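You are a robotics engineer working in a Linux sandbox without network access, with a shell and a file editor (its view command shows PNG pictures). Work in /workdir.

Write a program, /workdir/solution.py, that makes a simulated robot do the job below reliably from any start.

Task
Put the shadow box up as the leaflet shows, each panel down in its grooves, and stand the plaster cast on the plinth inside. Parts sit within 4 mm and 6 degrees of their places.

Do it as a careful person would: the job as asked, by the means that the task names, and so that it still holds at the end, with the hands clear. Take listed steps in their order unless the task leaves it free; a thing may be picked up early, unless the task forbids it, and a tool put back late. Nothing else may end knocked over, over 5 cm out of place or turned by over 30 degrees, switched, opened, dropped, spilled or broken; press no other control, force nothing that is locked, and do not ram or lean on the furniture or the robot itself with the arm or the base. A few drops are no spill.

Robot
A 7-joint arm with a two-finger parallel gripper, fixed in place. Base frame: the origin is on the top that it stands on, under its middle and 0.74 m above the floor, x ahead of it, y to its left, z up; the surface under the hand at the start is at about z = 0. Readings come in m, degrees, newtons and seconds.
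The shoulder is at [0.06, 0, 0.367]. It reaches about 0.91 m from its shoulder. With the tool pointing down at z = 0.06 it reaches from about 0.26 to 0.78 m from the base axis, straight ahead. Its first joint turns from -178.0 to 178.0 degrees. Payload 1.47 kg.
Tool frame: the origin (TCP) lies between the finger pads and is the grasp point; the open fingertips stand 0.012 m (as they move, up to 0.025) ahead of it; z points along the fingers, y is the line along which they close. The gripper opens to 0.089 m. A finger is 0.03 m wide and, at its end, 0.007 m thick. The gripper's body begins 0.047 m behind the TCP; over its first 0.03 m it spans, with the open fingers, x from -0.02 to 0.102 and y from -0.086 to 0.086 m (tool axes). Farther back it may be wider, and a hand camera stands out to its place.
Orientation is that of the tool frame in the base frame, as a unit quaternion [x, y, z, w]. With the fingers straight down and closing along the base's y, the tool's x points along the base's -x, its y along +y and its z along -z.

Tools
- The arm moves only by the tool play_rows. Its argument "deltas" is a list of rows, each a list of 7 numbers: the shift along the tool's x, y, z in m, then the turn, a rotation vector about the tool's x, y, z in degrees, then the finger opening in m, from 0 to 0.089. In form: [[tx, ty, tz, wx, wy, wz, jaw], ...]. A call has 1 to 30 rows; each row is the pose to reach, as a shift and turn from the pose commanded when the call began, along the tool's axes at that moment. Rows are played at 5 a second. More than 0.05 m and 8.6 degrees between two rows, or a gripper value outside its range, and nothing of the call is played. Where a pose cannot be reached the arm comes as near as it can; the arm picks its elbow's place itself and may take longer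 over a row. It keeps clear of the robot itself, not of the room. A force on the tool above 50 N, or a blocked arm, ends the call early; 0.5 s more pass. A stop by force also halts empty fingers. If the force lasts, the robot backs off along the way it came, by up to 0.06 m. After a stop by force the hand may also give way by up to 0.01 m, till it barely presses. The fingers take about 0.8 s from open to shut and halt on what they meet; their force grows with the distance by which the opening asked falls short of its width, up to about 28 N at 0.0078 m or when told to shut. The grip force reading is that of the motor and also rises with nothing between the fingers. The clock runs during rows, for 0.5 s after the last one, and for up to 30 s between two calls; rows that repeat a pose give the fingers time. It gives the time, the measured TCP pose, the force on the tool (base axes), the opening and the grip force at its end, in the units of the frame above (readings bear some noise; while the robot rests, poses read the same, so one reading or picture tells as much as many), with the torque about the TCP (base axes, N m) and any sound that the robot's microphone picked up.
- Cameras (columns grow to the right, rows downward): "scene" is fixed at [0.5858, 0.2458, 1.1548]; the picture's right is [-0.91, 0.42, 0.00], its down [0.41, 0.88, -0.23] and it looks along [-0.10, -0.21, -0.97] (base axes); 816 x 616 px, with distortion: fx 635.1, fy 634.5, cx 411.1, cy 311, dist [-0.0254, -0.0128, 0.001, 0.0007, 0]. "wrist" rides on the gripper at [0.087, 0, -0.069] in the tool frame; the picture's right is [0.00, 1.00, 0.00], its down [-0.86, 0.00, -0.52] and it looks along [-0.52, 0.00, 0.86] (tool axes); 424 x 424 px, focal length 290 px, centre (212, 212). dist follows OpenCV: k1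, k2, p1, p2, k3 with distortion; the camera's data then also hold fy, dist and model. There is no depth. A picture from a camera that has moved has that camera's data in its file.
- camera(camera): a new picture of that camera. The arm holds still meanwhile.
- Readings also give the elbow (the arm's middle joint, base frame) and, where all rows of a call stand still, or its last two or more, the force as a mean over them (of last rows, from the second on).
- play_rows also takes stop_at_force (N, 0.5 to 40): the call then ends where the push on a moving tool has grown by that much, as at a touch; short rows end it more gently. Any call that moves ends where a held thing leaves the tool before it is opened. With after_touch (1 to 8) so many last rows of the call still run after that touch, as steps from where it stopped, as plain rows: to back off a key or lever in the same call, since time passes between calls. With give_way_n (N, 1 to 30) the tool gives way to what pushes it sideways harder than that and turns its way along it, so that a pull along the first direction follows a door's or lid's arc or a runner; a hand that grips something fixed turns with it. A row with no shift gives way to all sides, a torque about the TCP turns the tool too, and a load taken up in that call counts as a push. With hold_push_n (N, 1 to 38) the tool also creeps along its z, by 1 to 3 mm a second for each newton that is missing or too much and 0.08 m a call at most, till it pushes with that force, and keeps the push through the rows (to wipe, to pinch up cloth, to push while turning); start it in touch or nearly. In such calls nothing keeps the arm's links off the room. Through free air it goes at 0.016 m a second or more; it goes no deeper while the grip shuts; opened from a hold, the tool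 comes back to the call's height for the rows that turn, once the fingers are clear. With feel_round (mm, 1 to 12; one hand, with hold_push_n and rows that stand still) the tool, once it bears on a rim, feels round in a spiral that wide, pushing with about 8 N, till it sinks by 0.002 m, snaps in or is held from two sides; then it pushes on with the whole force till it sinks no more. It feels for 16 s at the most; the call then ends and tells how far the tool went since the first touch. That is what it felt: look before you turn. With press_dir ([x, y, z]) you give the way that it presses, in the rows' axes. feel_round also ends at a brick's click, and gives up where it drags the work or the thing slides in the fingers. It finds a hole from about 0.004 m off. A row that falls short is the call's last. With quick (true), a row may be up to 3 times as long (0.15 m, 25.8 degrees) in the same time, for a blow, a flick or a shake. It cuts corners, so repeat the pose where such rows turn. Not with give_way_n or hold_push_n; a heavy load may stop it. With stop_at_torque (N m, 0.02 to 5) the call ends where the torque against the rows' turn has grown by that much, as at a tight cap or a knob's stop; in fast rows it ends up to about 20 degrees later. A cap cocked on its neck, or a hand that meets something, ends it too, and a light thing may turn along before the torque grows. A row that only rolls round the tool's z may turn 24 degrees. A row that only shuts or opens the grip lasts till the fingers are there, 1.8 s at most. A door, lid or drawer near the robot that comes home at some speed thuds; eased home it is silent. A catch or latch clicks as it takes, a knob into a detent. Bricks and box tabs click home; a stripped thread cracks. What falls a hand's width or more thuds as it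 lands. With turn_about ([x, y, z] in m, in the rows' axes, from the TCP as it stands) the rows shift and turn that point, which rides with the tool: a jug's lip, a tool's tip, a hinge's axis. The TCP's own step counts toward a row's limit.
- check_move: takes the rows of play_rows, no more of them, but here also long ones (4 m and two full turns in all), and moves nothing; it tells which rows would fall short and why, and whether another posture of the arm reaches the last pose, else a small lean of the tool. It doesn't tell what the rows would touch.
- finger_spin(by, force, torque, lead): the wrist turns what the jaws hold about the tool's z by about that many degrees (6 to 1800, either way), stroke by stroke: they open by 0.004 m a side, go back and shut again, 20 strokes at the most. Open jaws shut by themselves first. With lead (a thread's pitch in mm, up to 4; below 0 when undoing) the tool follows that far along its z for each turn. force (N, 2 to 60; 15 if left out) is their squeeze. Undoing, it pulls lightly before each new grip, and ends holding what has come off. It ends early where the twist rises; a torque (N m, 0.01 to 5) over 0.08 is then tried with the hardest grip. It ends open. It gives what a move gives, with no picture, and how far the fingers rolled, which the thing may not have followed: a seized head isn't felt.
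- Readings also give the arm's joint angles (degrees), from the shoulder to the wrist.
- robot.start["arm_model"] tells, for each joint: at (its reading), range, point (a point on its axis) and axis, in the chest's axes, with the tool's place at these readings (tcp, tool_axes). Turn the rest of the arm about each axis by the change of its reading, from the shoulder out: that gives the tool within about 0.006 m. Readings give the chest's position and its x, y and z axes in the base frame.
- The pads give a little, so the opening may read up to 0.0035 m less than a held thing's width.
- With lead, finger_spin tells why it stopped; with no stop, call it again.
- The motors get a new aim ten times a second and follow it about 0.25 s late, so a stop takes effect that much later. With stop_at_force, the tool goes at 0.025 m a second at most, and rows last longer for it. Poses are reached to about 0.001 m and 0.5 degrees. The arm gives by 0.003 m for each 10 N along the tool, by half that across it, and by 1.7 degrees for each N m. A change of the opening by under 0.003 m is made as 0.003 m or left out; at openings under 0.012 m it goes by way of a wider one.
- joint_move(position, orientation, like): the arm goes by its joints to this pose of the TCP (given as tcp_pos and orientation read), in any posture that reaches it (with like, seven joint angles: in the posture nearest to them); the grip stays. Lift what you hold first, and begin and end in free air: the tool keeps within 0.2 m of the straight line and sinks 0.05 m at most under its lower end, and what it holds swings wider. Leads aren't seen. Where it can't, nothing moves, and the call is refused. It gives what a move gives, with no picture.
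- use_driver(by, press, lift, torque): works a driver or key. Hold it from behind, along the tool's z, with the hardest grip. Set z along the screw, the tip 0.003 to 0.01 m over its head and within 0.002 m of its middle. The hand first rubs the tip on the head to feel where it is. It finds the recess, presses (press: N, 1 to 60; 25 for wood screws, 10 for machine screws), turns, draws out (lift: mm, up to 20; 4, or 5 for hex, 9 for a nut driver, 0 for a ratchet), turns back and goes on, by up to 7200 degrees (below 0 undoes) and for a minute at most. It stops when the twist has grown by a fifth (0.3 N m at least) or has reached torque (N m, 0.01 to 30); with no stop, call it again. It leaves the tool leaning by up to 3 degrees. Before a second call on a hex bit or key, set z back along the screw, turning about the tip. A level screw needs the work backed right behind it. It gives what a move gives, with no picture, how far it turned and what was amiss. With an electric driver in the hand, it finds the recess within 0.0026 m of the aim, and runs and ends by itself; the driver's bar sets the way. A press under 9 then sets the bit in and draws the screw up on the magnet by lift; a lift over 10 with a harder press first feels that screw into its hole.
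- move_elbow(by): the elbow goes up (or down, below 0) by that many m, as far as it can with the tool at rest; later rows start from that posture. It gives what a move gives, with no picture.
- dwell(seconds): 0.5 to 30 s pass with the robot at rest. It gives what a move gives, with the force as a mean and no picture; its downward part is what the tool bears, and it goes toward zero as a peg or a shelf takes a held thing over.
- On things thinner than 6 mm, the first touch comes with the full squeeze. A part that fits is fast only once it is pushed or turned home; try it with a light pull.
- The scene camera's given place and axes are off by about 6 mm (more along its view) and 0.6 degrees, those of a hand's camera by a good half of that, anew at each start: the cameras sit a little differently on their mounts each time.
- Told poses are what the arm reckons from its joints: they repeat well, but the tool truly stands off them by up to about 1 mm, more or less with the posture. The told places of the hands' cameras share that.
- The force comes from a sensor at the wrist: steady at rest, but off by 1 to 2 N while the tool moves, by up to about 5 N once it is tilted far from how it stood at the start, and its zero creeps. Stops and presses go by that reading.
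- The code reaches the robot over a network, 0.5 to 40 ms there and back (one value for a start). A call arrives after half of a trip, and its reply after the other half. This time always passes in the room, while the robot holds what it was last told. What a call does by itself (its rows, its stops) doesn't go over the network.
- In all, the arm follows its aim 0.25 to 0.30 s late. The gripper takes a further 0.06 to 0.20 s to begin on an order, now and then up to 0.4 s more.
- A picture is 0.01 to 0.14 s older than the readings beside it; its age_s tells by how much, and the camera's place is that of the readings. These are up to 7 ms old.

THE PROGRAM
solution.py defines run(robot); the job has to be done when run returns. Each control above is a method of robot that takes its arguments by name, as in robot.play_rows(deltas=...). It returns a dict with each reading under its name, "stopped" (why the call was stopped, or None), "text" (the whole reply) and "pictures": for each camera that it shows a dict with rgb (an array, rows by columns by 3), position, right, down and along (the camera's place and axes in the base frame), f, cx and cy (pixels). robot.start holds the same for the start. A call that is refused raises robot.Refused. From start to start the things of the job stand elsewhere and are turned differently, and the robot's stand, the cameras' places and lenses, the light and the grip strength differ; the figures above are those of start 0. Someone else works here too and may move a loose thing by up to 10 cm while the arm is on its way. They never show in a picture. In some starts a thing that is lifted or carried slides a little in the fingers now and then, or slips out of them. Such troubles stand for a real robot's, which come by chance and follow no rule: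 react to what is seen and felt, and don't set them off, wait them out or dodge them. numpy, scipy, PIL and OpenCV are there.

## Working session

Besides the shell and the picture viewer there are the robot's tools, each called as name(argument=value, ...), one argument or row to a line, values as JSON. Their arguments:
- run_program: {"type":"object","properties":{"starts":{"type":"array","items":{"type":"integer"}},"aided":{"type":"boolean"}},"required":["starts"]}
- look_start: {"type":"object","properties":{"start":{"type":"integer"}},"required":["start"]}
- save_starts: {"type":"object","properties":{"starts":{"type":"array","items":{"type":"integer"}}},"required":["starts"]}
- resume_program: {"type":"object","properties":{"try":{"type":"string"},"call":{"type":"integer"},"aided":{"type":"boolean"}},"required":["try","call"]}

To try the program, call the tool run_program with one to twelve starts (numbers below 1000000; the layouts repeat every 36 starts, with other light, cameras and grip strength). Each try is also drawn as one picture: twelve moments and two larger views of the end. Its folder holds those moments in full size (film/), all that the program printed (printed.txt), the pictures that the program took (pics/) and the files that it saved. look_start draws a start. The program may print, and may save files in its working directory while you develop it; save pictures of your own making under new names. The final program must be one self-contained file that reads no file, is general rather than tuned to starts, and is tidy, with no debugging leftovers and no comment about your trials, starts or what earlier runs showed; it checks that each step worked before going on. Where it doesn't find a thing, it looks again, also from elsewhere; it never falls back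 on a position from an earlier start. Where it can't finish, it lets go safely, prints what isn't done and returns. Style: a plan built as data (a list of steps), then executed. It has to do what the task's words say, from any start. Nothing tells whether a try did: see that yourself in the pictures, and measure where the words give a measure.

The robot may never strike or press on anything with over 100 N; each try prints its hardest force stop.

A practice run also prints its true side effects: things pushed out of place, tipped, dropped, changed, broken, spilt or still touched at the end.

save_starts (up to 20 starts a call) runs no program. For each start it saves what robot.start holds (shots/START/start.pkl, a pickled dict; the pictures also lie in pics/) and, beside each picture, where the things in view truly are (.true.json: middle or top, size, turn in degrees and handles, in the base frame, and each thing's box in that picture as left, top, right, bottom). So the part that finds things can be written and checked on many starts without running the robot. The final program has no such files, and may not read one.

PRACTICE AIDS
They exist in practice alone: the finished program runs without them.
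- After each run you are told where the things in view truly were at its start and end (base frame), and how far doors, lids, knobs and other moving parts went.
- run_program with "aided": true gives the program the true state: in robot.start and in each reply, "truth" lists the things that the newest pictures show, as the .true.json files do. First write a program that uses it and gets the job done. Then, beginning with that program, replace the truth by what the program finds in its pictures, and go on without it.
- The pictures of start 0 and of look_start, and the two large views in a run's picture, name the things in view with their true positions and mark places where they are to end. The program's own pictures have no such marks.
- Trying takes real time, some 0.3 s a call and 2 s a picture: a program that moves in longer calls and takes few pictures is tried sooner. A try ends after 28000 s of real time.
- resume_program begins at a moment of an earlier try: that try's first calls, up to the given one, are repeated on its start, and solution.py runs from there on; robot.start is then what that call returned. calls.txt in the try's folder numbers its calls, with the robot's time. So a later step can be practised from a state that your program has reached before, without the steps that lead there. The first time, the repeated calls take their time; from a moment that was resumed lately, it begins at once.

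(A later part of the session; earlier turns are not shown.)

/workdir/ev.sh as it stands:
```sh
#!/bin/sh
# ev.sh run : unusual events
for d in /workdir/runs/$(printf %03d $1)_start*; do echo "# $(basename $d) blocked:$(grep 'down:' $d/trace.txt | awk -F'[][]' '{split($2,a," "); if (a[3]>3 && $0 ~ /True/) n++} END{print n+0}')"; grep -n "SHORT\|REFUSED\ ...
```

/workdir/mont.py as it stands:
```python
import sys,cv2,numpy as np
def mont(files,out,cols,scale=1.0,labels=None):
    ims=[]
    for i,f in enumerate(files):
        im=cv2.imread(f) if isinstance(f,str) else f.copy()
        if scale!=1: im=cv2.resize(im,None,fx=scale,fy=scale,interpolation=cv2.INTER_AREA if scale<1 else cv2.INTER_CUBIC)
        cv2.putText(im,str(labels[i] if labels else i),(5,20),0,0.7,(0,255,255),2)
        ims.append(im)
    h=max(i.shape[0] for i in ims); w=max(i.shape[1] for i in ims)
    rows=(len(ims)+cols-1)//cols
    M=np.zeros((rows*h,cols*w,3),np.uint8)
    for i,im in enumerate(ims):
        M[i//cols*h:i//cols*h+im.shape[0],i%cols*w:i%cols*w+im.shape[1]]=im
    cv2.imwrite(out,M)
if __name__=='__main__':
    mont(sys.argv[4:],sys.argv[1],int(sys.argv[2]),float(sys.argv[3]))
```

```bash
cd /workdir; cat src/20_shapes.py src/35_finder.py
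```

```text
# ---------------------------------------------------------------- shapes (given in mm, kept in m)

class Shape:
    """A solid of boxes and at most one turned body, with the edges that a camera can see on it."""

    def __init__(self):
        self.boxes = []
        self.profile = self.contour = self.sheet = None
        self.points = np.zeros((0, 3))
        self.tangents = np.zeros((0, 3))
        self.edge_ids = np.zeros(0, int)

    def _add_edge(self, points, tangents):
        self.edge_ids = np.r_[self.edge_ids, np.full(len(points), len(self.points))]
        self.points = np.r_[self.points, points * MM]
        self.tangents = np.r_[self.tangents, np.broadcast_to(unit(tangents), points.shape)]

    def line(self, a, b):
        a, b = np.array(a, float), np.array(b, float)
        length = np.linalg.norm(b - a)
        count = max(2, int(length / np.clip(length / 12, 0.8, 2.5)))
        margin = min(1.2 / length, 0.35)
        self._add_edge(a + np.linspace(margin, 1 - margin, count)[:, None] * (b - a), b - a)
        return self

    def loop(self, corners, z):
        for a, b in zip(corners, corners[1:] + corners[:1]):
            self.line((*a, z), (*b, z))
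        return self

    def ring(self, x, y, z, radius):
        angle = np.linspace(0, 2 * np.pi, max(20, int(radius * 3)), endpoint=False)
        cos, sin = np.cos(angle), np.sin(angle)
        self._add_edge(np.c_[x + radius * cos, y + radius * sin, z + 0 * cos], np.c_[-sin, cos, 0 * cos])
        return self

    def box(self, xs, ys, zs):
        self.boxes.append(np.sort([xs, ys, zs]).T * MM)
        return self

    def prism(self, corners, low, high):
        xs, ys = np.array(corners).T
        for corner in corners:
            self.line((*corner, low), (*corner, high))
        return self.loop(corners, low).loop(corners, high).box((min(xs), max(xs)), (min(ys), max(ys)), (low, high))

    def taper(self, wide, base, narrow, end):
        """A tapered end on a thin sheet, from the wide outline at one height to the narrow one at another."""
        self.sheet = True
        for a, b in zip(wide, narrow):
            self.line((*a, base), (*b, end))
        xs, ys = np.array(narrow).T
        return self.loop(narrow, end).box((min(xs), max(xs)), (min(ys), max(ys)), (base, end))

    def turned(self, profile):
        """A body of revolution from (height, radius) pairs, bottom first."""
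        self.profile = np.array(profile, float) * MM
        slopes = np.diff(self.profile[:, 1]) / np.diff(self.profile[:, 0])
        heights = np.arange(self.profile[0, 0] + MM, self.profile[-1, 0] - MM / 2, MM)
        self.contour = [(z, slopes[np.searchsorted(self.profile[:, 0], z) - 1]) for z in heights]
        for z, below, above in zip(self.profile[1:, 0], slopes, slopes[1:]):
            self.contour += [(z, slope) for slope in np.arange(above, below, 0.03)]
        return self

    def radius(self, z):
        return np.interp(z, *self.profile.T, left=-1, right=-1)

    def edges(self, eye):
        """Points, directions and numbers of all edges, with the outline that is seen from eye."""
        if self.profile is None:
            return self.points, self.tangents, self.edge_ids
        z, slope = np.transpose(self.contour)
        radius = self.radius(z)
        cos = (radius + slope * (eye[2] - z)) / (np.hypot(eye[0], eye[1]) + 1e-9)
        z, radius, slope, cos = (np.tile(v[abs(cos) < 0.98], 2) for v in (z, radius, slope, cos))
        side = np.repeat([1, -1], len(z) // 2)
        angle = np.arctan2(eye[1], eye[0]) + side * np.arccos(cos)
        points = np.c_[radius * np.cos(angle), radius * np.sin(angle), z]
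        tangents = unit(np.cross(np.c_[np.cos(angle), np.sin(angle), -slope], eye - points))
        return np.r_[self.points, points], np.r_[self.tangents, tangents], np.r_[self.edge_ids, side - 2]

    def entry(self, eye, rays, grow=0.0):
        """After how many of their lengths the rays from eye meet one of the boxes."""
        steps = 1 / np.where(abs(rays) < 1e-9, 1e-9, rays).T
        nearest = np.full(len(rays), np.inf)
        for low, high in self.boxes:
            a, b = (low - grow - eye)[:, None] * steps, (high + grow - eye)[:, None] * steps
            enter, leave = np.minimum(a, b).max(0), np.maximum(a, b).min(0)
            nearest = np.where((enter < leave) & (leave > 0), np.minimum(nearest, enter), nearest)
        return nearest

    def hides(self, eye, points, grow=-0.1 * MM):
        """Which of the points lie behind this solid, seen from eye."""
        rays = points - eye
        hidden = self.entry(eye, rays, grow) < 1
        if self.profile is not None:
            way = unit(-rays)
            nearest = ((self.profile[:, 0].mean() * UP - points) * way).sum(1)
            reach = np.maximum(nearest[:, None] + np.arange(-50, 50, 1.5) * MM, 0)
            path = points[:, None] + reach[..., None] * way[:, None]
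            inside = np.hypot(path[..., 0], path[..., 1]) < self.radius(path[..., 2]) + 3 * min(grow, 0) + max(grow, 0)
            inside &= (path[..., 2] > self.profile[0, 0] - grow) & (path[..., 2] < self.profile[-1, 0] + grow)
            hidden |= inside.any(1)
        return hidden

    def distance(self, points):
        """How far each point lies outside this solid (below 0: inside)."""
        gaps = [np.maximum(low - points, points - high) for low, high in self.boxes]
        if self.profile is not None:
            (low, _), (high, _), z = self.profile[0], self.profile[-1], points[:, 2]
            gaps.append(np.c_[np.hypot(*points[:, :2].T) - np.interp(z, *self.profile.T), np.maximum(low - z, z - high)])
        return np.min([np.linalg.norm(np.maximum(gap, 0), axis=1) + np.minimum(gap.max(1), 0) for gap in gaps], 0)

    def bounds(self):
        corners = [corner for box in self.boxes for corner in box]
        if self.profile is not None:
            corners += [(side * radius, side * radius, z) for z, radius in self.profile for side in (1, -1)]
        return np.min(corners, 0), np.max(corners, 0)

    def corners(self):
        return np.array([corner for box in self.boxes for corner in itertools.product(*box.T)])

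    def creases(self):
        """Pieces of the main body's convex edges: their middles, their runs and the normals on either side."""
        if self.profile is None:
            low, high = self.bounds() if self.sheet else self.boxes[0]
            corners = ((high[0], high[1]), (low[0], high[1]), (low[0], low[1]), (high[0], low[1]))
            levels = np.array([[(*corner, z) for corner in corners] for z in (low[2], high[2])])
        else:
            angles = np.arange(0, 360, 24) * DEG
            levels = np.array([np.c_[r * np.cos(angles), r * np.sin(angles), z + 0 * angles] for z, r in self.profile])
        around, upward = np.roll(levels, -1, 1) - levels, np.diff(levels, axis=0)
        faces = unit(np.cross(around[:-1], upward))
        cap = np.broadcast_to(UP, faces[:1].shape)
        capped = np.r_[-cap, faces, cap]
        edges = np.r_[np.stack([levels, around, capped[1:], capped[:-1]], 2),
                      np.stack([levels[:-1], upward, np.roll(faces, 1, 1), faces], 2)].reshape(-1, 4, 3)
        piece = max(0.016, np.linalg.norm(edges[:, 1], axis=1).max() / 7)
        pieces = []
        for start, run, first, second in edges:
            count = int(np.ceil(np.linalg.norm(run) / piece))
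            if np.cross(first, second) @ run > 0:
                pieces += [(start + (i + 0.5) / count * run, run / count, first, second) for i in range(count)]
        return np.array(pieces, np.float32).transpose(1, 0, 2)

    def skin(self):
        """Points all over the surface."""
        parts = []
        for low, high in self.boxes:
            step = max(5 * MM, (high - low).max() / 35)
            ticks = [np.linspace(a, b, int((b - a) / step) + 2) for a, b in zip(low, high)]
            grid = np.stack(np.meshgrid(*ticks), -1).reshape(-1, 3)
            parts.append(grid[((grid == low) | (grid == high)).any(1)])
        if self.profile is not None:
            z, angle = np.meshgrid(np.linspace(*self.profile[[0, -1], 0], 16), np.arange(0, 360, 15) * DEG)
            parts.append(np.stack([self.radius(z) * np.cos(angle), self.radius(z) * np.sin(angle), z], -1).reshape(-1, 3))
        return np.concatenate(parts)


def rectangle(length, width, x=0.0, y=0.0):
    return [(x + i * length / 2, y + j * width / 2) for i, j in ((1, 1), (-1, 1), (-1, -1), (1, -1))]


def fingertip(opening):
    """How far the fingertips stand ahead of the TCP."""
    return np.interp(opening, [0.0, 0.025, 0.05, 0.07, 0.089], [0.025, 0.0248, 0.0228, 0.019, 0.012])


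def bite_shape(opening, width):
    """The space through which the fingers close on a thing of this width."""
    half, tip = opening / MM / 2, fingertip(width) / MM
    return Shape().box((-16, 16), (-half, half), (tip - 45, tip))


@functools.lru_cache(200)
def hand_shape(opening):
    """Fingers, linkage, body, camera and wrist, in the tool's frame."""
    half, tip = opening / MM / 2, fingertip(opening) / MM
    link = np.interp(half, [2, 12.5, 25, 44.5], [56, 65, 75, 87])
    hand = Shape()
    for side in (1, -1):
        hand.box((-16, 16), (side * half, side * (half + 7)), (tip - 42, tip))
        hand.box((-10, 10), (side * half, side * (half + 13)), (tip - 44, tip - 9))
        hand.box((-16, 16), (side * (half + 3), side * (half + 20)), (tip - 75, tip - 42))
        hand.box((-16, 16), (side * (half + 3), side * (half + link + 20) / 2), (tip - 75, tip - 51))
        hand.box((-16, 16), (side * 20, side * link), (-100, tip - 59))
    hand.box((-26, 26), (-55, 55), (-85, -47)).box((-33, 33), (-55, 55), (-125, -85))
    hand.box((-45, 45), (-58, 58), (-260, -125)).box((-59, -30), (-22, 22), (-128, -82))
    return hand.box((76, 115), (-18, 18), (-108, -64)).box((30, 80), (-8, 8), (-132, -92))


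# ---------------------------------------------------------------- finding things

DIRECTIONS = 16


def tint(image):
    """Redness, blueness and lightness of each pixel."""
    red, green, blue = np.log(cv2.GaussianBlur(image, (0, 0), 0.7) + 6).transpose(2, 0, 1)
    return np.dstack([red - green, blue - green, (red + green + blue) / 3])


class Scan:
    """A view made ready for searching: its colours, its edges by direction and the depth of what is known."""

    def __init__(self, view, grey):
        self.view, self.tint = view, tint(view.image) - grey
        across, down = gradient(view.image, 0.7)
        steep, angle = (across ** 2 + down ** 2) ** 2, np.arctan2(down, across)
        self.contrast = [steep / (steep + 3.5 ** 4) * np.cos(angle - np.float32(2 * np.pi * k / DIRECTIONS)) ** 8
                         for k in range(DIRECTIONS // 2)]
        columns, rows = np.meshgrid(*(np.arange(1, size, 3) for size in view.size))
        self.rays = np.dstack([(np.dstack([columns, rows]) - view.centre) / view.focal, np.ones(rows.shape)])
        self.depth, self.owner = np.full(rows.shape, np.inf, np.float32), np.full(rows.shape, None)
        self.cover(STAND.shape, np.eye(4), 6 * MM)
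        self.cover(finger_shape(view.opening), view.tool, 2 * MM)
        self.cover(view.hand, view.tool, 0.0)

    def cover(self, shape, frame, grow=1.5 * MM):
        camera = inv(frame) @ self.view.camera
        depth = shape.entry(camera[:3, 3], self.rays.reshape(-1, 3) @ camera[:3, :3].T, grow)
        depth = np.where(depth > 0, depth, np.inf).reshape(self.depth.shape)
        self.owner[depth < self.depth] = shape
        self.depth = np.minimum(self.depth, depth)

    def prepare(self, kind):
        """Marks the edges that have the kind's colour on their inner side, but for those of known look-alikes."""
        low, high = kind.colour.T.astype(np.float32)
        beyond = np.maximum(low - self.tint, self.tint - high) / np.float32([0.04, 0.04, 0.2])
        known = np.any([self.owner == other.shape for other in (kind, LEAFLET, STAND)], 0)
        self.colour = np.clip(1 - beyond.max(2), 0, 1) * cv2.resize(np.float32(~known), tuple(self.view.size))
        self.outlines = []
        for k in range(DIRECTIONS):
            way = np.array([np.cos(2 * np.pi * k / DIRECTIONS), np.sin(2 * np.pi * k / DIRECTIONS)])
            inner = [cv2.warpAffine(self.colour, np.c_[np.eye(2), way * reach], tuple(self.view.size)) for reach in (1, 3)]
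            self.outlines.append(self.contrast[k % (DIRECTIONS // 2)] * np.maximum(*inner))

    def widen(self, metres, distance):
        """Lets edges count from about this far off."""
        radius = int(np.clip(round(metres * self.view.focal / distance), 1, 10))
        disc = cv2.getStructuringElement(cv2.MORPH_ELLIPSE, (2 * radius + 1,) * 2)
        self.maps = np.array([cv2.GaussianBlur(cv2.dilate(outline, disc), (0, 0), radius / 2) for outline in self.outlines])

    def pixels(self, points):
        """Row and column of points given in the camera's frame, and whether nothing known hides them."""
        pixels = self.view.focal * points[:, :2] / np.maximum(points[:, 2:], 0.01) + (self.view.centre + 0.5).astype(np.float32)
        columns, rows = np.clip(pixels, 0, self.view.size - 2).astype(np.int32).T
        inside = (columns > 0) & (rows > 0) & (columns < self.view.size[0] - 2) & (rows < self.view.size[1] - 2)
        return rows, columns, inside & (points[:, 2] < self.depth[rows // 3, columns // 3])

    def coloured(self, points):
        """1 where points have the colour looked for, -1 where they haven't, 0 where they are hidden."""
        rows, columns, seen = self.pixels(apply(inv(self.view.camera), points))
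        return seen * (2 * cv2.dilate(self.colour, np.ones((5, 5)))[rows, columns] - 1)

    def merit(self, kind, frames):
        """For each pose, the share of the kind's outline that is seen, less a part of that which is missing."""
        middles, runs, firsts, seconds = kind.creases
        seen = (inv(self.view.camera) @ frames).astype(np.float32)
        axes, places = seen[:, :3, :3], seen[:, :3, 3]
        eyes = -np.einsum("nji,nj->ni", axes, places)
        facing = eyes @ firsts.T > (middles * firsts).sum(1)
        which, piece = np.nonzero(facing != (eyes @ seconds.T > (middles * seconds).sum(1)))
        points, runs = ((axes.reshape(-1, 3) @ local.T).reshape(len(axes), 3, -1)[which, :, piece] for local in (middles, runs))
        points += places[which]
        outward = np.cross(points, runs)[:, :2] * np.where(facing[which, piece], 1, -1).astype(np.float32)[:, None]
        lengths = np.hypot(*outward.T) / np.maximum(points[:, 2], 0.01) ** 2
        direction = np.rint(np.arctan2(outward[:, 1], outward[:, 0]) * (DIRECTIONS / 2 / np.pi)).astype(np.int32) % DIRECTIONS
        rows, columns, visible = self.pixels(points)
        gains = lengths * visible * (self.maps[direction, rows, columns] - 0.25)
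        return np.bincount(which, gains, len(frames)) / (np.bincount(which, lengths, len(frames)) + 1e-9)


class Finder:
    """Searches a set of views for things, taking account of what the known ones hide."""

    def __init__(self, views, grey, solids):
        self.views, self.scans, self.solids = views, [Scan(view, grey) for view in views], []
        self.random = np.random.default_rng(0)
        for solid in solids:
            self.add(solid)

    def add(self, solid):
        self.solids.append(solid)
        for scan in self.scans:
            scan.cover(*solid)

    def merits(self, kind, frames, blur):
        total = np.zeros(len(frames))
        middles = frames[:, :3] @ np.r_[kind.middle, 1]
        for scan in self.scans:
            near = np.nonzero(scan.view.in_frame(scan.view.project(middles), -60))[0]
            if len(near):
                scan.widen(blur, np.median(np.linalg.norm(middles[near] - scan.view.camera[:3, 3], axis=1)))
                for chunk in np.array_split(near, len(near) // 8000 + 1):
                    total[chunk] += np.maximum(scan.merit(kind, frames[chunk]), -0.1)
        return total

    def guesses(self, kind, rests, spots):
        """Poses at the spots where the thing's middle would have its colour."""
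        found = []
        for lying, yaws in rests:
            places = np.c_[spots, np.full(len(spots), apply(lying, kind.middle)[2])]
            votes = np.array([scan.coloured(places) for scan in self.scans])
            places = spots[np.maximum(votes, 0).sum(0) + 0.4 * np.minimum(votes, 0).sum(0) > 0.3]
            for yaw in range(0, yaws, 9):
                frames = np.repeat([turn("z", yaw) @ lying], len(places), 0)
                frames[:, :2, 3] += places
                found.append(frames)
        return np.concatenate(found)

    def jitter(self, kind, frames, count, leeway):
        steps = self.random.normal(size=(len(frames) * count, 6)) * leeway
        steps[::count] = 0
        frames = np.repeat(frames, count, 0)
        middles = frames[:, :3] @ np.r_[kind.middle, 1]
        frames[:, :3, :3] = Rotation.from_rotvec(steps[:, 3:]).as_matrix() @ frames[:, :3, :3]
        frames[:, :3, 3] = middles + steps[:, :3] - frames[:, :3, :3] @ kind.middle
        return frames

    def free(self, kind, frames):
        """Which poses keep the thing out of the table and out of the known things."""
        points = (frames[:, None, :3] @ np.c_[kind.core, np.ones(len(kind.core))][..., None])[..., 0]
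        inside = points[..., 2] < -2 * MM
        for shape, frame in self.solids:
            inside |= shape.distance(apply(inv(frame), points.reshape(-1, 3))).reshape(inside.shape) < 1.5 * MM
        return inside.mean(1) < 0.2

    def locate(self, kind, rests, spots, slack=0.6):
        """The likeliest pose of a thing of this kind, and its merit; slack widens the heights and tilts tried."""
        for scan in self.scans:
            scan.prepare(kind)
        frames = self.guesses(kind, rests, spots)
        leeway = spread((4, 4, 1.5 * slack), (1.5 * slack, 1.5 * slack, 4))
        for blur, keep, count, scale in ((7, 800, 16, 1), (4, 100, 60, 0.7), (2.5, 30, 100, 0.4), (1.5, 12, 100, 0.2), (1.5, 4, 1, 0)):
            merits = self.merits(kind, frames, blur * MM)
            best = np.argsort(-merits)[:3000]
            best = best[self.free(kind, frames[best])]
            if not len(best):
                return None, 0.0
            cells = np.rint(frames[best, :2] @ np.r_[kind.middle, 1] / 0.02).astype(int) @ [1000, 1]
            best = best[np.tril(cells[:, None] == cells, -1).sum(1) < keep // 4][:keep]
            frames = self.jitter(kind, frames[best], count, leeway * scale)
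        return frames[0], merits[best[0]]


def spots_near(centre, radius):
    """A grid of places on the table, within the arm's reach."""
    ticks = np.arange(-radius, radius, 0.01)
    spots = np.stack(np.meshgrid(ticks, ticks), -1).reshape(-1, 2)
    spots = spots[np.hypot(*spots.T) < radius] + centre[:2]
    return spots[np.hypot(*spots.T) < 0.92]
```

run_program(
  starts=[243,244,245,246,275],
  aided=true,
)

```text
start 243: the program ran to its end; ended at 500 s after 289 calls; force stops 0; side effects: none; picture: runs/044_start243/film.png
truly, at the start (base frame, m): stage floor middle [0.393, -0.178, 0.014], turned 90.0 degrees; corner post middle [0.463, -0.618, 0.099], turned 81.0 degrees; corner post middle [0.335, -0.597, 0.099], turned 81.0 degrees; end post middle [0.399, -0.607, 0.099], turned 81.0 degrees; end post middle [0.27, -0.587, 0.099], turned 81.0 degrees; back panel middle [0.324, 0.228, 0.083], turned 177.0 degrees; side panel middle [0.319, 0.138, 0.083], turned 177.0 degrees; side panel middle [0.315, 0.048, 0.083], turned 177.0 degrees; tie rail middle [0.323, -0.532, 0.011], turned -175.0 degrees; tie rail middle [0.383, -0.485, 0.011], turned 171.0 degrees; roof shade middle [0.376, -0.407, 0.017], turned 171.0 degrees; turning plinth middle [0.522, 0.081, 0.015], turned -105.0 degrees; plaster cast middle [0.507, 0.002, 0.052], turned 108.0 degrees; parts board middle [0.359, 0.138, 0.014], turned 87.0 degrees
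truly, at the end (base frame, m): stage floor middle [0.393, -0.178, 0.014], turned 90.0 degrees; corner post middle [0.322, -0.067, 0.096], turned 0.0 degrees; corner post middle [0.32, -0.287, 0.096], turned 90.0 degrees; end post middle [0.465, -0.288, 0.096], turned -90.0 degrees; end post middle [0.466, -0.068, 0.096], turned -90.0 degrees; side panel middle [0.393, -0.287, 0.093], turned 0.0 degrees; tie rail middle [0.392, -0.288, 0.173], turned 0.0 degrees; tie rail middle [0.393, -0.068, 0.173], turned 0.0 degrees; roof shade middle [0.338, -0.178, 0.181], turned 90.0 degrees; turning plinth middle [0.405, -0.178, 0.029], turned -128.0 degrees; plaster cast middle [0.406, -0.178, 0.08], turned -163.0 degrees; parts board middle [0.359, 0.138, 0.014], turned 87.0 degrees

start 244: the program ran to its end; ended at 585 s after 321 calls; force stops 0; side effects: none; picture: runs/044_start244/film.png
truly, at the start (base frame, m): stage floor middle [0.361, -0.256, 0.014], turned -91.0 degrees; corner post middle [0.466, -0.653, 0.099], turned 90.0 degrees; corner post middle [0.336, -0.654, 0.099], turned 90.0 degrees; end post middle [0.401, -0.654, 0.099], turned 90.0 degrees; end post middle [0.271, -0.655, 0.099], turned 90.0 degrees; back panel middle [0.338, 0.133, 0.083], turned 178.0 degrees; side panel middle [0.335, 0.043, 0.083], turned 178.0 degrees; side panel middle [0.333, -0.047, 0.083], turned 178.0 degrees; tie rail middle [0.365, -0.592, 0.011], turned -180.0 degrees; tie rail middle [0.365, -0.536, 0.011], turned -180.0 degrees; roof shade middle [0.344, -0.46, 0.017], turned -180.0 degrees; turning plinth middle [0.519, -0.012, 0.017], turned -130.0 degrees; plaster cast middle [0.5, 0.144, 0.052], turned 135.0 degrees; leaflet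 middle [-0.014, -0.397, 0.133], turned 76.0 degrees; parts board middle [0.345, -0.55, 0.011], turned 90.0 degrees
truly, at the end (base frame, m): stage floor middle [0.361, -0.256, 0.014], turned -91.0 degrees; corner post middle [0.431, -0.367, 0.096], turned 178.0 degrees; corner post middle [0.434, -0.147, 0.096], turned -90.0 degrees; end post middle [0.287, -0.365, 0.096], turned 89.0 degrees; end post middle [0.29, -0.146, 0.096], turned 89.0 degrees; back panel middle [0.433, -0.258, 0.093], turned 89.0 degrees; side panel middle [0.363, -0.146, 0.093], turned 180.0 degrees; tie rail middle [0.359, -0.366, 0.173], turned -1.0 degrees; tie rail middle [0.363, -0.147, 0.173], turned 179.0 degrees; roof shade middle [0.417, -0.258, 0.181], turned -91.0 degrees; turning plinth middle [0.348, -0.256, 0.029], turned -103.0 degrees; plaster cast middle [0.348, -0.256, 0.08], turned 59.0 degrees; parts board middle [0.345, -0.55, 0.011], turned 90.0 degrees
white panel: the white panel slipped out of the fingers

start 245: the program ran to its end; ended at 833 s after 498 calls; force stops 0; side effects: none; picture: runs/044_start245/film.png
truly, at the start (base frame, m): stage floor middle [0.392, -0.236, 0.014], turned -8.0 degrees; corner post middle [0.469, -0.627, 0.099], turned 90.0 degrees; corner post middle [0.339, -0.628, 0.099], turned 90.0 degrees; end post middle [0.404, -0.628, 0.099], turned 90.0 degrees; end post middle [0.274, -0.629, 0.099], turned 90.0 degrees; back panel middle [0.315, 0.158, 0.083], turned 180.0 degrees; side panel middle [0.315, 0.068, 0.083], turned 180.0 degrees; side panel middle [0.315, -0.022, 0.083], turned 180.0 degrees; tie rail middle [0.518, -0.52, 0.005], turned 90.0 degrees; tie rail middle [0.368, -0.51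, 0.011], turned -180.0 degrees; roof shade middle [0.347, -0.434, 0.017], turned -180.0 degrees; turning plinth middle [0.434, -0.046, 0.017], turned 130.0 degrees; plaster cast middle [0.501, 0.147, 0.052], turned -138.0 degrees; parts board middle [0.355, 0.07, 0.014], turned 90.0 degrees
truly, at the end (base frame, m): stage floor middle [0.394, -0.233, 0.014], turned -8.0 degrees; corner post middle [0.513, -0.178, 0.096], turned -98.0 degrees; corner post middle [0.295, -0.147, 0.096], turned -8.0 degrees; end post middle [0.493, -0.321, 0.096], turned 172.0 degrees; end post middle [0.275, -0.289, 0.096], turned 172.0 degrees; back panel middle [0.405, -0.163, 0.093], turned 172.0 degrees; side panel middle [0.285, -0.218, 0.093], turned 82.0 degrees; side panel middle [0.502, -0.25, 0.093], turned -98.0 degrees; tie rail middle [0.503, -0.249, 0.173], turned 81.0 degrees; tie rail middle [0.285, -0.218, 0.173], turned -98.0 degrees; roof shade middle [0.402, -0.178, 0.181], turned -8.0 degrees; turning plinth middle [0.392, -0.245, 0.029], turned 153.0 degrees; plaster cast middle [0.391, -0.245, 0.08], turned -145.0 degrees; parts board middle [0.355, 0.062, 0.014], turned 90.0 degrees
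plinth: the fingers missed the plinth
roof shade: the roof shade sticks above its place

start 246: the program ran to its end; ended at 611 s after 354 calls; force stops 0; side effects: none; picture: runs/044_start246/film.png
truly, at the start (base frame, m): stage floor middle [0.329, 0.128, 0.014], turned -131.0 degrees; corner post middle [0.72, -0.088, 0.099], turned 132.0 degrees; corner post middle [0.623, -0.175, 0.099], turned 132.0 degrees; end post middle [0.671, -0.132, 0.099], turned 132.0 degrees; end post middle [0.574, -0.218, 0.099], turned 132.0 degrees; back panel middle [0.041, 0.406, 0.083], turned -136.0 degrees; side panel middle [0.104, 0.342, 0.083], turned -136.0 degrees; side panel middle [0.167, 0.277, 0.083], turned -136.0 degrees; tie rail middle [0.526, -0.256, 0.011], turned 145.0 degrees; tie rail middle [0.627, -0.026, 0.011], turned -160.0 degrees; roof shade middle [0.501, -0.023, 0.017], turned -138.0 degrees; turning plinth middle [0.293, 0.417, 0.017], turned -144.0 degrees; plaster cast middle [0.175, 0.451, 0.052], turned 131.0 degrees; parts board middle [0.131, 0.371, 0.014], turned 134.0 degrees
truly, at the end (base frame, m): stage floor middle [0.329, 0.128, 0.014], turned -131.0 degrees; corner post middle [0.456, 0.164, 0.096], turned -130.0 degrees; corner post middle [0.312, -0.002, 0.096], turned 139.0 degrees; end post middle [0.347, 0.259, 0.096], turned 49.0 degrees; end post middle [0.203, 0.093, 0.096], turned 50.0 degrees; side panel middle [0.401, 0.211, 0.093], turned 139.0 degrees; side panel middle [0.258, 0.045, 0.093], turned 139.0 degrees; tie rail middle [0.258, 0.045, 0.173], turned -41.0 degrees; tie rail middle [0.402, 0.211, 0.173], turned 139.0 degrees; roof shade middle [0.372, 0.091, 0.181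], turned -131.0 degrees; turning plinth middle [0.32, 0.136, 0.029], turned -155.0 degrees; plaster cast middle [0.321, 0.136, 0.08], turned -59.0 degrees; parts board middle [0.561, -0.09, 0.011], turned 132.0 degrees
front right post: the end post slipped out of the fingers

start 275: the program ran to its end; ended at 581 s after 330 calls; force stops 0; side effects: none; picture: runs/044_start275/film.png
truly, at the start (base frame, m): stage floor middle [0.393, -0.247, 0.014], turned 9.0 degrees; corner post middle [0.475, -0.634, 0.099], turned 90.0 degrees; corner post middle [0.345, -0.634, 0.099], turned 90.0 degrees; end post middle [0.41, -0.634, 0.099], turned 90.0 degrees; end post middle [0.28, -0.634, 0.099], turned 90.0 degrees; back panel middle [0.315, 0.158, 0.083], turned 180.0 degrees; side panel middle [0.315, 0.068, 0.083], turned 180.0 degrees; side panel middle [0.315, -0.022, 0.083], turned 180.0 degrees; tie rail middle [0.365, -0.56, 0.011], turned -163.0 degrees; tie rail middle [0.185, -0.586, 0.01], turned 115.0 degrees; roof shade middle [0.355, -0.44, 0.017], turned 180.0 degrees; turning plinth middle [0.523, -0.045, 0.015], turned -58.0 degrees; plaster cast middle [0.468, 0.075, 0.052], turned 31.0 degrees; parts board middle [0.355, 0.07, 0.014], turned 90.0 degrees
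truly, at the end (base frame, m): stage floor middle [0.401, -0.243, 0.014], turned 8.0 degrees; corner post middle [0.5, -0.157, 0.096], turned -81.0 degrees; corner post middle [0.282, -0.187, 0.096], turned 8.0 degrees; end post middle [0.519, -0.299, 0.096], turned -173.0 degrees; end post middle [0.301, -0.33, 0.096], turned -172.0 degrees; back panel middle [0.391, -0.171, 0.093], turned -172.0 degrees; side panel middle [0.292, -0.258, 0.093], turned -82.0 degrees; side panel middle [0.51, -0.228, 0.093], turned -82.0 degrees; tie rail middle [0.292, -0.258, 0.173], turned -82.0 degrees; tie rail middle [0.509, -0.228, 0.173], turned 98.0 degrees; roof shade middle [0.393, -0.188, 0.181], turned 8.0 degrees; turning plinth middle [0.402, -0.255, 0.029], turned 71.0 degrees; plaster cast middle [0.402, -0.255, 0.08], turned 39.0 degrees; parts board middle [0.355, 0.07, 0.014], turned 90.0 degrees
plinth: the plinth isn't where it was
```

```bash
cd /workdir; ./ev.sh 44 130; cat tf.sh; grep -n "built:" runs/044_start275/trace.txt | cut -c1-110
```

```text
# 044_start243 blocked:0
155:  t355 v47 SLID: True [ 5.17 -0.4 28.15 -0.09 -0.21 0.09]
# 044_start244 blocked:1
163:  t376 v49 LOST: time_s: 376.4; tcp_pos: [0.3456, -0.0847, 0.2754]; orientation: [1.0, -0.012, -0.001, -0.017]; force: [0.4, -
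164:white panel: the white panel slipped out of the fingers
# 044_start245 blocked:6
97:plinth: the fingers missed the plinth
215:  t480 v65 drag: [ 517.09 -519.89 33.83 155.88 -90. -0. ] [-4.34 24.62  0.  ]
224:  t509 v68 drag: [ 514.78 -498.8 34.82 155.88 -90. -0. ] [-4.34 24.62  0.  ]
233:  t536 v71 drag: [ 514.46 -482.44 34.55 155.88 -90. -0. ] [ -4.34 -24.62   0.  ]
242:  t563 v74 drag: [ 514.93 -500.51 35.41 155.88 -90. -0. ] [-4.34 24.62  0.  ]
248:  t584 v76 drag: [ 514.75 -486.37 34.35 155.88 -90. -0. ] [-4.34 24.62  0.  ]
257:  t607 v79 drag: [ 514.2 -468.86 34.68 155.88 -90. -0. ] [ -4.34 -24.62   0.  ]
263:  t627 v81 drag: [ 514.19 -485.26 34.29 155.88 -90. -0. ] [ -4.34 -24.62   0.  ]
272:  t652 v84 drag: [ 514.34 -500.13 34.38 155.88 -90. -0. ] [-4.34 24.62  0.  ]
345:roof shade: the roof shade sticks above its place
# 044_start246 blocked:1
81:  t190 v26 LOST: time_s: 190.0; tcp_pos: [0.2448, 0.0573, 0.2396]; orientation: [-0.479, 0.857, -0.094, -0.168]; force: [-0.2, 
82:front right post: the end post slipped out of the fingers
149:  t324 v44 SLID: True [ 8.55 0.04 -9.22 -0.09 0.39 -0.17]
195:  t434 v55 SLID: True [ 6.28 0.88 -3.76 0.2 -9.05 -0.77]
203:  t456 v56 SLID: True [-21.81 1.98 -0.82 0.2 2.37 -1.57]
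211:  t478 v57 SLID: True [-7.93 0.73 -2.94 0.09 -0.27 -0.1 ]
# 044_start275 blocked:1
106:plinth: the plinth isn't where it was
143:  t332 v43 WIDER: share 0.79 sup 269 [ 7.77 2.22 -0.16 -0. 0.02 -1.58]
#!/bin/sh
# tf.sh run start from-pattern [lines]
sed -n "/$3/,\$p" /workdir/runs/$(printf %03d $1)_start$2/trace.txt | grep -v "review\|built\|still\|held:\|^==" | cut -c1-150 | head -${4:-40}
41:  t95 v15 built: share 0.89 sup 251 [-0.16 0.43 -0.02 0.01 0. -0.07]
57:  t132 v19 built: share 0.54 sup 222 [ 0.44 0.46 -0.07 0.01 0. 0.21]
74:  t169 v24 built: share 0.86 sup 376 [-0.64 1.05 -0. 0. 0.01 0.06]
88:  t198 v28 built: share 0.84 sup 334 [-0.19 0.32 -0.02 -0.01 0.01 -0.11]
102:  t235 v32 built: share 0.73 sup 243 [ 0.6 0.02 -0.11 -0. 0.01 -0.24]
128:  t295 v39 built: share 0.83 sup 271 [ 7.03 1.52 -0.07 0. 0. -1.53]
142:  t332 v43 built: share 0.42 sup 258 [ 4.42 2.53 -0.13 -0.01 -0. -1.19]
157:  t364 v47 built: share 0.68 sup 246 [-0.57 0.69 0.01 -0.01 -0. 0. ]
172:  t394 v51 built: share 0.80 sup 400 [ 0.15 0.77 -0.01 -0.02 0. 0.1 ]
186:  t431 v55 built: share 0.82 sup 651 [-0.32 1.78 0.02 0.03 -0.03 0.07]
200:  t468 v59 built: share 0.73 sup 607 [-0.23 1.06 -0.01 0.02 -0.01 0. ]
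215:  t504 v64 built: share 0.74 sup 354 [-0.43 1.96 0.05 0. -0. 0.53]
230:  t537 v69 built: share 0.59 sup 257 [-0.2 0.23 0.01 0.01 0.01 0. ]
245:  t569 v74 built: share 0.94 sup 126 [-0.17 0.39 -0. 0. 0. -0.01]
```

```bash
cd /workdir; sed -n '/== plinth/,/== plaster/p' runs/044_start245/trace.txt | cut -c1-170 | head -70
```

```text
== plinth
  t205 v29 choose: 3.2685 [ -0. -3.88 3.49 -119.27 -119.27 -15.7 ] 0.0740 True
  t216 v30 still: share 0.78 sup 117 [ 0.13 0.68 0.09 -0.06 -0.08 0.02]
  t216 v30 pick: share 0.78 sup 118 [ 0.06 0.73 0.16 -0.35 -1.01 0.04]
  t218 v31 still: share 0.65 sup 152 [ 0.89 2.04 -0.5 0.12 0.14 -0.24]
  t218 v31 pick: share 0.51 sup 271 [ 0.89 1.92 -0.69 0.21 0.29 -0. ]
  t223 v31 grip: 0.0000 [-0.7, -0.5, 6.8]
plinth: the fingers missed the plinth
== plinth
  t233 v34 review: red panel share 0.78 sup 112 [ 0.22 -0.51 1.18 0. 0.01 -0.02]
  t233 v34 review: back panel share 0.94 sup 86 [-0.02 -0.92 0.15 0.59 -0.11 -0.44]
  t233 v34 review: white panel share 0.81 sup 137 [-0.41 0.26 0.56 -0.23 -0.05 -0.02]
  t233 v34 review: roof shade share 0.89 sup 63 [-0.07 0.58 0.32 0.01 -0.36 -0.07]
  t233 v34 review: tie rail share 0.93 sup 44 [-0.64 -0.37 0. -0.02 0.24 0.03]
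  t233 v34 review: tie rail share 0.97 sup 37 [ 0.19 -0.55 0.16 -0. 0.02 0.07]
  t233 v34 review: cast share 0.62 sup 37 [0.88 0.54 0.22 0.07 0.1 0. ]
  t233 v34 find: plinth 1.5213 [457.29 15.56 26.64 -6.46 -1.3 -10.6 ]
  t233 v34    fit: share 0.71 sup 110 [457.66 13.52 26.51 -3.48 -1.56 -14.63]
== plinth
  t233 v34 choose: 2.4264 [ 0. 0. 2. 173.87 46.59 0. ] 0.0740 True
  t246 v35 still: share 0.56 sup 159 [-1.27 0.01 0.29 0.26 -0.09 0.42]
  t246 v35 pick: share 0.64 sup 266 [-0.25 -0.15 1.48 3.13 1.9 1.76]
  t248 v36 still: share 0.79 sup 168 [-0.38 -0.16 0.04 -0.02 0.04 -0. ]
  t248 v36 pick: share 0.67 sup 434 [-0.18 0.02 0.33 0.17 -0.15 -0.19]
  t253 v36 grip: 0.0567 [0.1, -0.3, 0.0]
  t255 v36 lift: 0.0567 0.7000
  t260 v37 TRUTH: turning plinth [ 0.79 -0.37 -0.15] 0
  t260 v37 held: share 0.65 sup 155 [ 0.19 0.02 0.06 -0.19 -0.71 -0. ]
  t260 v37 slid: share 0.66 sup 155 [ 0.18 0.03 0.07 -0.15 -0.72 -0.16] 40 39
  t260 v37 built: share 0.65 sup 61 [ 0.79 1.82 0.01 -0. -0. -0.38]
  t265 v37 down: [ 0.56 -0.14  7.32] [0.0, 0.1, -0.7] True
  t284 v37 down: [ 1.73  4.6  -2.98] [0.3, -1.2, 0.1] True
  t287 v38 pick: share 0.66 sup 130 [ 1.46 1.57 -2.18 0.42 -0.59 -0. ]
== plaster cast
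```

```bash
cd /workdir; sed -n '/== plinth/,/== back panel/p' runs/044_start275/trace.txt | grep -v review | cut -c1-170 | head -70; cat lg.py; cat dev.py
```

```text
== plinth
  t208 v29 choose: 1.0689 [ 0. 0. 2. 180. 0. 0.] 0.0740 True
  t215 v30 still: share 0.67 sup 156 [ 0.05 0.36 -0.21 0.06 0.18 0.75]
  t215 v30 pick: share 0.72 sup 158 [-0.67 0.06 -0.65 1.07 -1.87 1.7 ]
  t218 v31 still: share 0.76 sup 167 [ 1.06 0.17 -0.27 -0.1 1.28 1.37]
  t218 v31 pick: share 0.68 sup 320 [ 0.79 0.34 -0.86 -0.41 2.68 0.01]
  t223 v31 grip: 0.0580 [-0.3, 0.2, 0.1]
  t225 v31 lift: 0.0580 0.2000
  t235 v32 TRUTH: turning plinth [ 1.   -1.32 -0.21] 1
  t235 v32 held: share 0.76 sup 154 [ 0.1 -0.41 -0.68 0.42 -0.38 0. ]
  t235 v32 slid: share 0.76 sup 154 [ 0.12 -0.41 -0.68 0.47 -0.39 -0.02] 56 56
  t235 v32 built: share 0.73 sup 243 [ 0.6 0.02 -0.11 -0. 0.01 -0.24]
  t241 v32 down: [ 0.36 -0.45  8.23] [-0.4, -0.1, -0.5] True
  t255 v32 down: [ 6.96  2.21 -3.07] [0.3, 0.4, 1.0] True
  t258 v33 pick: share 0.27 sup 157 [-0.67 -2.51 2.83 -0.01 0.37 0.04]
plinth: the plinth isn't where it was
== plinth
  t266 v36 find: plinth 1.6516 [ 402.63 -253.13 44.12 -2.74 -2.35 1.45]
  t266 v36    fit: share 0.63 sup 112 [ 402.03 -253.31 41.37 -3.09 -2.05 1.45]
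== plinth
  t266 v36 choose: 1.5966 [ -0. 0. 5. 173.87 46.59 0. ] 0.0740 True
  t276 v37 still: share 0.60 sup 146 [-0.49 0.32 -0.24 0.23 0.14 -1.68]
  t276 v37 pick: share 0.66 sup 269 [-0.12 0.07 -0.09 2.85 1.72 4.31]
  t279 v38 still: share 0.84 sup 133 [-0.29 -0.06 -0.59 0.31 -0.22 1.31]
  t279 v38 pick: share 0.72 sup 375 [-0.3 -0.12 -0.65 0.62 -0.3 -0. ]
  t284 v38 grip: 0.0580 [-0.5, -0.2, 2.5]
  t285 v38 lift: 0.0580 0.6000
  t295 v39 TRUTH: turning plinth [ 1.15 -0.68  0.59] 1
  t295 v39 held: share 0.72 sup 155 [ 0.05 -0.55 0.17 -0.07 -0.73 -0. ]
  t295 v39 slid: share 0.73 sup 157 [ 0.06 -0.55 0.19 -0.08 -0.75 0.86] 52 50
  t295 v39 built: share 0.83 sup 271 [ 7.03 1.52 -0.07 0. 0. -1.53]
  t302 v39 down: [ 0.26 -0.26 -0.29] [0.1, 0.2, -0.2] True
  t305 v40 pick: share 0.66 sup 159 [-0.61 -0.35 1.77 -0.34 0.17 0.01]
== plinth
  t305 v40 choose: 1.5352 [ 0. 0. 5. 180. 0. 0.] 0.0740 True
  t314 v41 still: share 0.65 sup 159 [ 1.38 -0.83 -0.35 0.06 0.03 3.04]
  t314 v41 pick: share 0.55 sup 296 [ 1.82 -0.41 -0.3 -0.78 3.64 -4.97]
  t317 v42 still: share 0.62 sup 166 [ 0.53 -1.16 -0.66 0.28 -0.11 -4.41]
  t317 v42 pick: share 0.47 sup 389 [ 1.46 0.5 -3.39 -0.14 -1.66 0.01]
  t322 v42 grip: 0.0568 [-0.1, 0.2, 0.0]
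  t324 v42 lift: 0.0568 0.4000
  t332 v43 TRUTH: turning plinth [ 3.09 -1.31 -1.45] 3
  t332 v43 held: share 0.76 sup 147 [ 2.78 -0.54 -1.84 0. -2.78 -0.01]
  t332 v43 slid: share 0.76 sup 150 [ 2.8 -0.54 -1.84 0.01 -2.8 -0.99] 54 53
  t332 v43 built: share 0.42 sup 258 [ 4.42 2.53 -0.13 -0.01 -0. -1.19]
  t332 v43 WIDER: share 0.79 sup 269 [ 7.77 2.22 -0.16 -0. 0.02 -1.58]
  t340 v43 down: [-0.1  -0.34  0.03] [0.5, 0.1, 0.4] True
  t343 v44 pick: share 0.66 sup 127 [-0.2 0.65 -0. -0.88 -0.22 0.01]
== plaster cast
  t343 v44 choose: 0.0025 [ 0. 0. -38. 180. 0. 0.] 0.0615 True
  t350 v45 still: share 0.94 sup 99 [-0.12 0.74 -0.37 -0.47 0.06 0.06]
  t350 v45 pick: share 0.97 sup 99 [-0.6 0.81 -1.18 -0.61 -0.12 0.04]
  t352 v46 still: share 0.86 sup 143 [ 0.38 0.23 0.15 0.02 0. -0. ]
  t352 v46 pick: share 0.85 sup 242 [ 0.14 0.14 -0.05 0.02 -0.09 0. ]
  t358 v46 grip: 0.0455 [-0.4, 0.2, -0.6]
  t360 v46 lift: 0.0455 1.2000
  t364 v47 TRUTH: plaster cast [0.19 1.11 0.64] 0
  t364 v47 held: share 0.72 sup 184 [ 0.61 -0.55 -0.62 -0.03 -0.26 -0. ]
  t364 v47 slid: share 0.72 sup 184 [ 0.6 -0.55 -0.62 -0.03 -0.26 0.31] 60 59
  t364 v47 built: share 0.68 sup 246 [-0.57 0.69 0.01 -0.01 -0. 0. ]
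  t364 v47 plinth: share 0.65 sup 88 [-0.13  0.21]
  t371 v47 down: [ 0.39 -0.56  0.46] [-0.7, 0.5, -0.3] True
  t374 v48 pick: share 0.91 sup 113 [ 0.61 -0.84 0.25 0.02 0.11 0. ]
== back panel
import sys
from dev import *
r=(int(sys.argv[1]),int(sys.argv[2])); a,b=float(sys.argv[3]),float(sys.argv[4])
for n2,k2,x2 in LOG(r):
    if a<=x2['time_s']<=b:
        print(n2[:5],x2['time_s'],np.array(x2['tcp_pos'])*1000//1,Rotation.from_quat(x2['orientation']).as_matrix()[:,2],np.array(x2['joint angles']).astype(int),x2['opening'],x2['force'],str(x2['stopped'])[:30],len(k2.get('deltas',[])))
import glob,pickle,sys,os
exec(''.join(open(f).read() for f in sorted(glob.glob('/workdir/src/*.py'))))
from mont import mont
np.set_printoptions(precision=2,suppress=True,linewidth=160)
def load(f,me,o=0.089):
    return View(pickle.load(open(f,'rb'))['pictures']['wrist'],o,me)
def show(T): 
    return '(%.2f %.2f %.2f | yaw %.2f tilt %.2f)'%(*(T[:3,3]*1000),heading(T[:3,0]),tilt(T))
def overlay(view,items,scale=2,others=(),crop=None,gamma=0.7):
    im=(255*(np.clip(view.image,0,255)[...,::-1]/255.)**gamma).astype(np.uint8)
    im=cv2.resize(im,None,fx=scale,fy=scale,interpolation=cv2.INTER_CUBIC)
    for sh,T in items:
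        e=Edges(view,sh,T,[o for o in others if o[1] is not T],4.0)
        if not len(e.points): continue
        pk,m=e.match(np.zeros(len(e.points)),0.6)
        for p,mm in zip(e.pixels,m):
            cv2.circle(im,tuple(np.rint(((p+0.5)*scale-0.5)*8).astype(int)),6,(0,255,0) if mm>0.4 else (0,0,255),-1,cv2.LINE_AA,3)
    if crop is not None:
        x0,y0,x1,y1=[int(c*scale) for c in crop]; im=im[y0:y1,x0:x1]
    return im
def edge_report(views,shape,T,others=(),width=1.5):
    """mean miss per edge, in mm, along the outward directions of the shape frame"""
    out={}
    for v in views:
        e=Edges(v,shape,T,others,5.0)
        if not len(e.points): continue
        off,J=e.linearise(np.eye(4),T); pk,m=e.match(off,width)
        for i in range(len(m)):
            if m[i]>0.3: out.setdefault(e.ids[i],[]).append((J[i,:3],pk[i]-off[i],e.local[i]))
    return out
def fit_dims(make,x0,views,T,leeway,others=(),widths=(2.5,1.5,1,0.7,0.6),sig=3.0):
    """make(x)->shape ; Gauss-Newton on dims (mm) and pose"""
    x=np.array(x0,float)
    for w in widths:
      for it in range(3):
        rows=[];ys=[];ws=[]
        sh=make(x); alts=[make(x+0.002*np.eye(len(x))[k]) for k in range(len(x))]
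        for v in views:
            e=Edges(v,sh,T,others,max(4,round(3*w)))
            if not len(e.points): continue
            eye=apply(inv(T),v.camera[:3,3]); P=sh.edges(eye)[0]
            off,J=e.linearise(np.eye(4),T); pk,m=e.match(off,w)
            cols=[]
            for a in alts:
                Q=a.edges(eye)[0]; idx=cKDTree(Q).query(apply(inv(T),e.points))[1]; d=(Q[idx]-apply(inv(T),e.points))/0.002
                d[np.linalg.norm(d,axis=1)>0.003]=0
                cols.append((J[:,:3]*d).sum(1))
            rows.append(np.c_[J[:,:6],np.array(cols).T]); ys.append(pk-off); ws.append(m*e.weights/0.5)
        A=np.concatenate(rows);y=np.concatenate(ys);W=np.concatenate(ws)
        H=A.T@(A*W[:,None])+np.diag(np.r_[leeway,np.full(len(x),sig)]**-2.)
        s=np.linalg.solve(H,A.T@(W*y)); T=T@twist(s); x=x+s[6:]
    return x,T,np.sqrt(np.diag(np.linalg.inv(H)))[6:]
U=spread((1,1,1),(1,1,1))
def loadv(f,me=None):
    d=pickle.load(open(f,'rb')); return View(d['pictures']['wrist'],d['opening'],d['me'] if me is None else me)
def trace(*a): pass
KN={k.name:k for k in (FLOOR,CORNER_POST,END_POST,PLINTH,CAST,BACK_PANEL,RED_PANEL,WHITE_PANEL,RAIL,ROOF,STAND,RACK,HOLDER,LEAFLET)}
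def V(run,n,me=None):
    run="%03d_*"%run if isinstance(run,int) else "%03d_start%d"%run
    f=glob.glob(f'/workdir/runs/{run}/v{n:03d}.pkl')[0]
    d=pickle.load(open(f,'rb')); p=dict(d['pic']); p['rgb']=cv2.imdecode(p['png'],1)
    v=View(p,d['opening'],d['me'] if me is None else me); v.d=d
    v.parts=[(KN[n],(v.tool@d['in_hand'] if h else T),s,h) for n,T,s,h in d['parts']]
    return v
def dataset(run,s):
    me=pickle.load(open(f'/workdir/runs/{run:03d}_start{s}/me.pkl','rb'))
    return [V((run,s),n,me) for n in range(10)]
def true_parts(s):
    from tr import truth
    T=truth(s%36); out=[]
    back=[np.array(t['centre']) for t in T if t['name']=='back panel'][0]
    for t in T:
        c=np.array(t['centre'])
        k={'stage floor':FLOOR,'corner post':CORNER_POST,'end post':END_POST,'back panel':BACK_PANEL,'tie rail':RAIL,'roof shade':ROOF,'turning plinth':PLINTH,'plaster cast':CAST}.get(t['name'])
        if t['name']=='side panel': k=RED_PANEL if np.linalg.norm(c-back)<0.13 else WHITE_PANEL
        if k is None: continue
        top=k.skin[:,2].max()+(0.009 if k is FLOOR else 0)
        out.append((k,upright(c,t['yaw'])@shift(z=t['size'][2]/2-top),t['tilt']))
    return out
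SETS=[37,39,40,41,44,48,50,53,56,59,62,69]

def LOG(run):
    f=open(glob.glob('/workdir/runs/%03d_start%d/log.pkl'%run)[0],'rb'); out=[]
    while True:
        try: out.append(pickle.load(f))
        except EOFError: return out
def joint_dims(make,x0,groups,leeway,widths=(2.5,1.5,1.0,0.7,0.7),sig=1.0):
    """groups: [(views,T,others)], shared dims"""
    x=np.array(x0,float); Ts=[g[1] for g in groups]; n=len(x); G=len(groups)
    for w in widths:
      for it in range(2):
        H=np.diag(np.r_[np.tile(leeway,G),np.broadcast_to(sig,n)]**-2.); b=np.zeros(len(H)); b[6*G:]=-(x-x0)/np.broadcast_to(sig,n)**2
        sh=make(x); alts=[make(x+0.002*np.eye(n)[k]) for k in range(n)]; sh_=[]
        for g,(views,_,others) in enumerate(groups):
          T=Ts[g]; a_=b_=0
          for v in views:
            e=Edges(v,sh,T,others,max(4,round(3*w)))
            if not len(e.points): continue
            eye=apply(inv(T),v.camera[:3,3]); L=apply(inv(T),e.points)
            off,J=e.linearise(np.eye(4),T); pk,m=e.match(off,w); a_+=(m*e.weights).sum(); b_+=e.weights.sum()
            A=np.zeros((len(off),len(H))); A[:,6*g:6*g+6]=J[:,:6]
            for k,a in enumerate(alts):
                Q=a.edges(eye)[0]; d=(Q[cKDTree(Q).query(L)[1]]-L)/0.002; d[np.linalg.norm(d,axis=1)>0.003]=0
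                A[:,6*G+k]=(J[:,:3]*d).sum(1)
            W=m*e.weights/0.5; H+=A.T@(A*W[:,None]); b+=A.T@(W*(pk-off))
          sh_.append(a_/max(b_,1e-9))
        s=np.linalg.solve(H,b); x=x+s[6*G:]; Ts=[T@twist(s[6*g:6*g+6]) for g,T in enumerate(Ts)]
    return x,Ts,np.array(sh_)
def vnums(run,step,tag):
    t=open('/workdir/runs/%03d_start%d/trace.txt'%run).read().split('== '+step)[1].split('\n== ')[0]
    return sorted({int(l.split()[1][1:]) for l in t.split('\n') if ' '+tag+':' in l})
class _R: pass
def job_at(run,n):
    from tr import start
    r=_R(); r.start=start(0); v=V(run,n); j=Job(r); b=j.bench; b.parts=[]; b.fixtures=[]; b.grey=v.d['grey']; b.boards=v.d.get('boards',[]); j.arm.mount_error[:]=v.mount_error
    for k,T,s,h in v.parts:
        if k is FLOOR: b.floor.pose=T
        elif k is LEAFLET: b.leaflet.pose=T
        elif k in KIT: b.parts.append(Thing(k,T))
        else: b.fixtures.append(Thing(k,T))
    for p in b.parts: b.judge(p)
    for k in set(KIT):
        b.parts+=[Thing(k) for _ in range(KIT.count(k)-sum(p.kind is k for p in b.parts))]
    return j,v
def lastv(run): return len(glob.glob('/workdir/runs/%03d_start%d/v*.pkl'%run))-1
```

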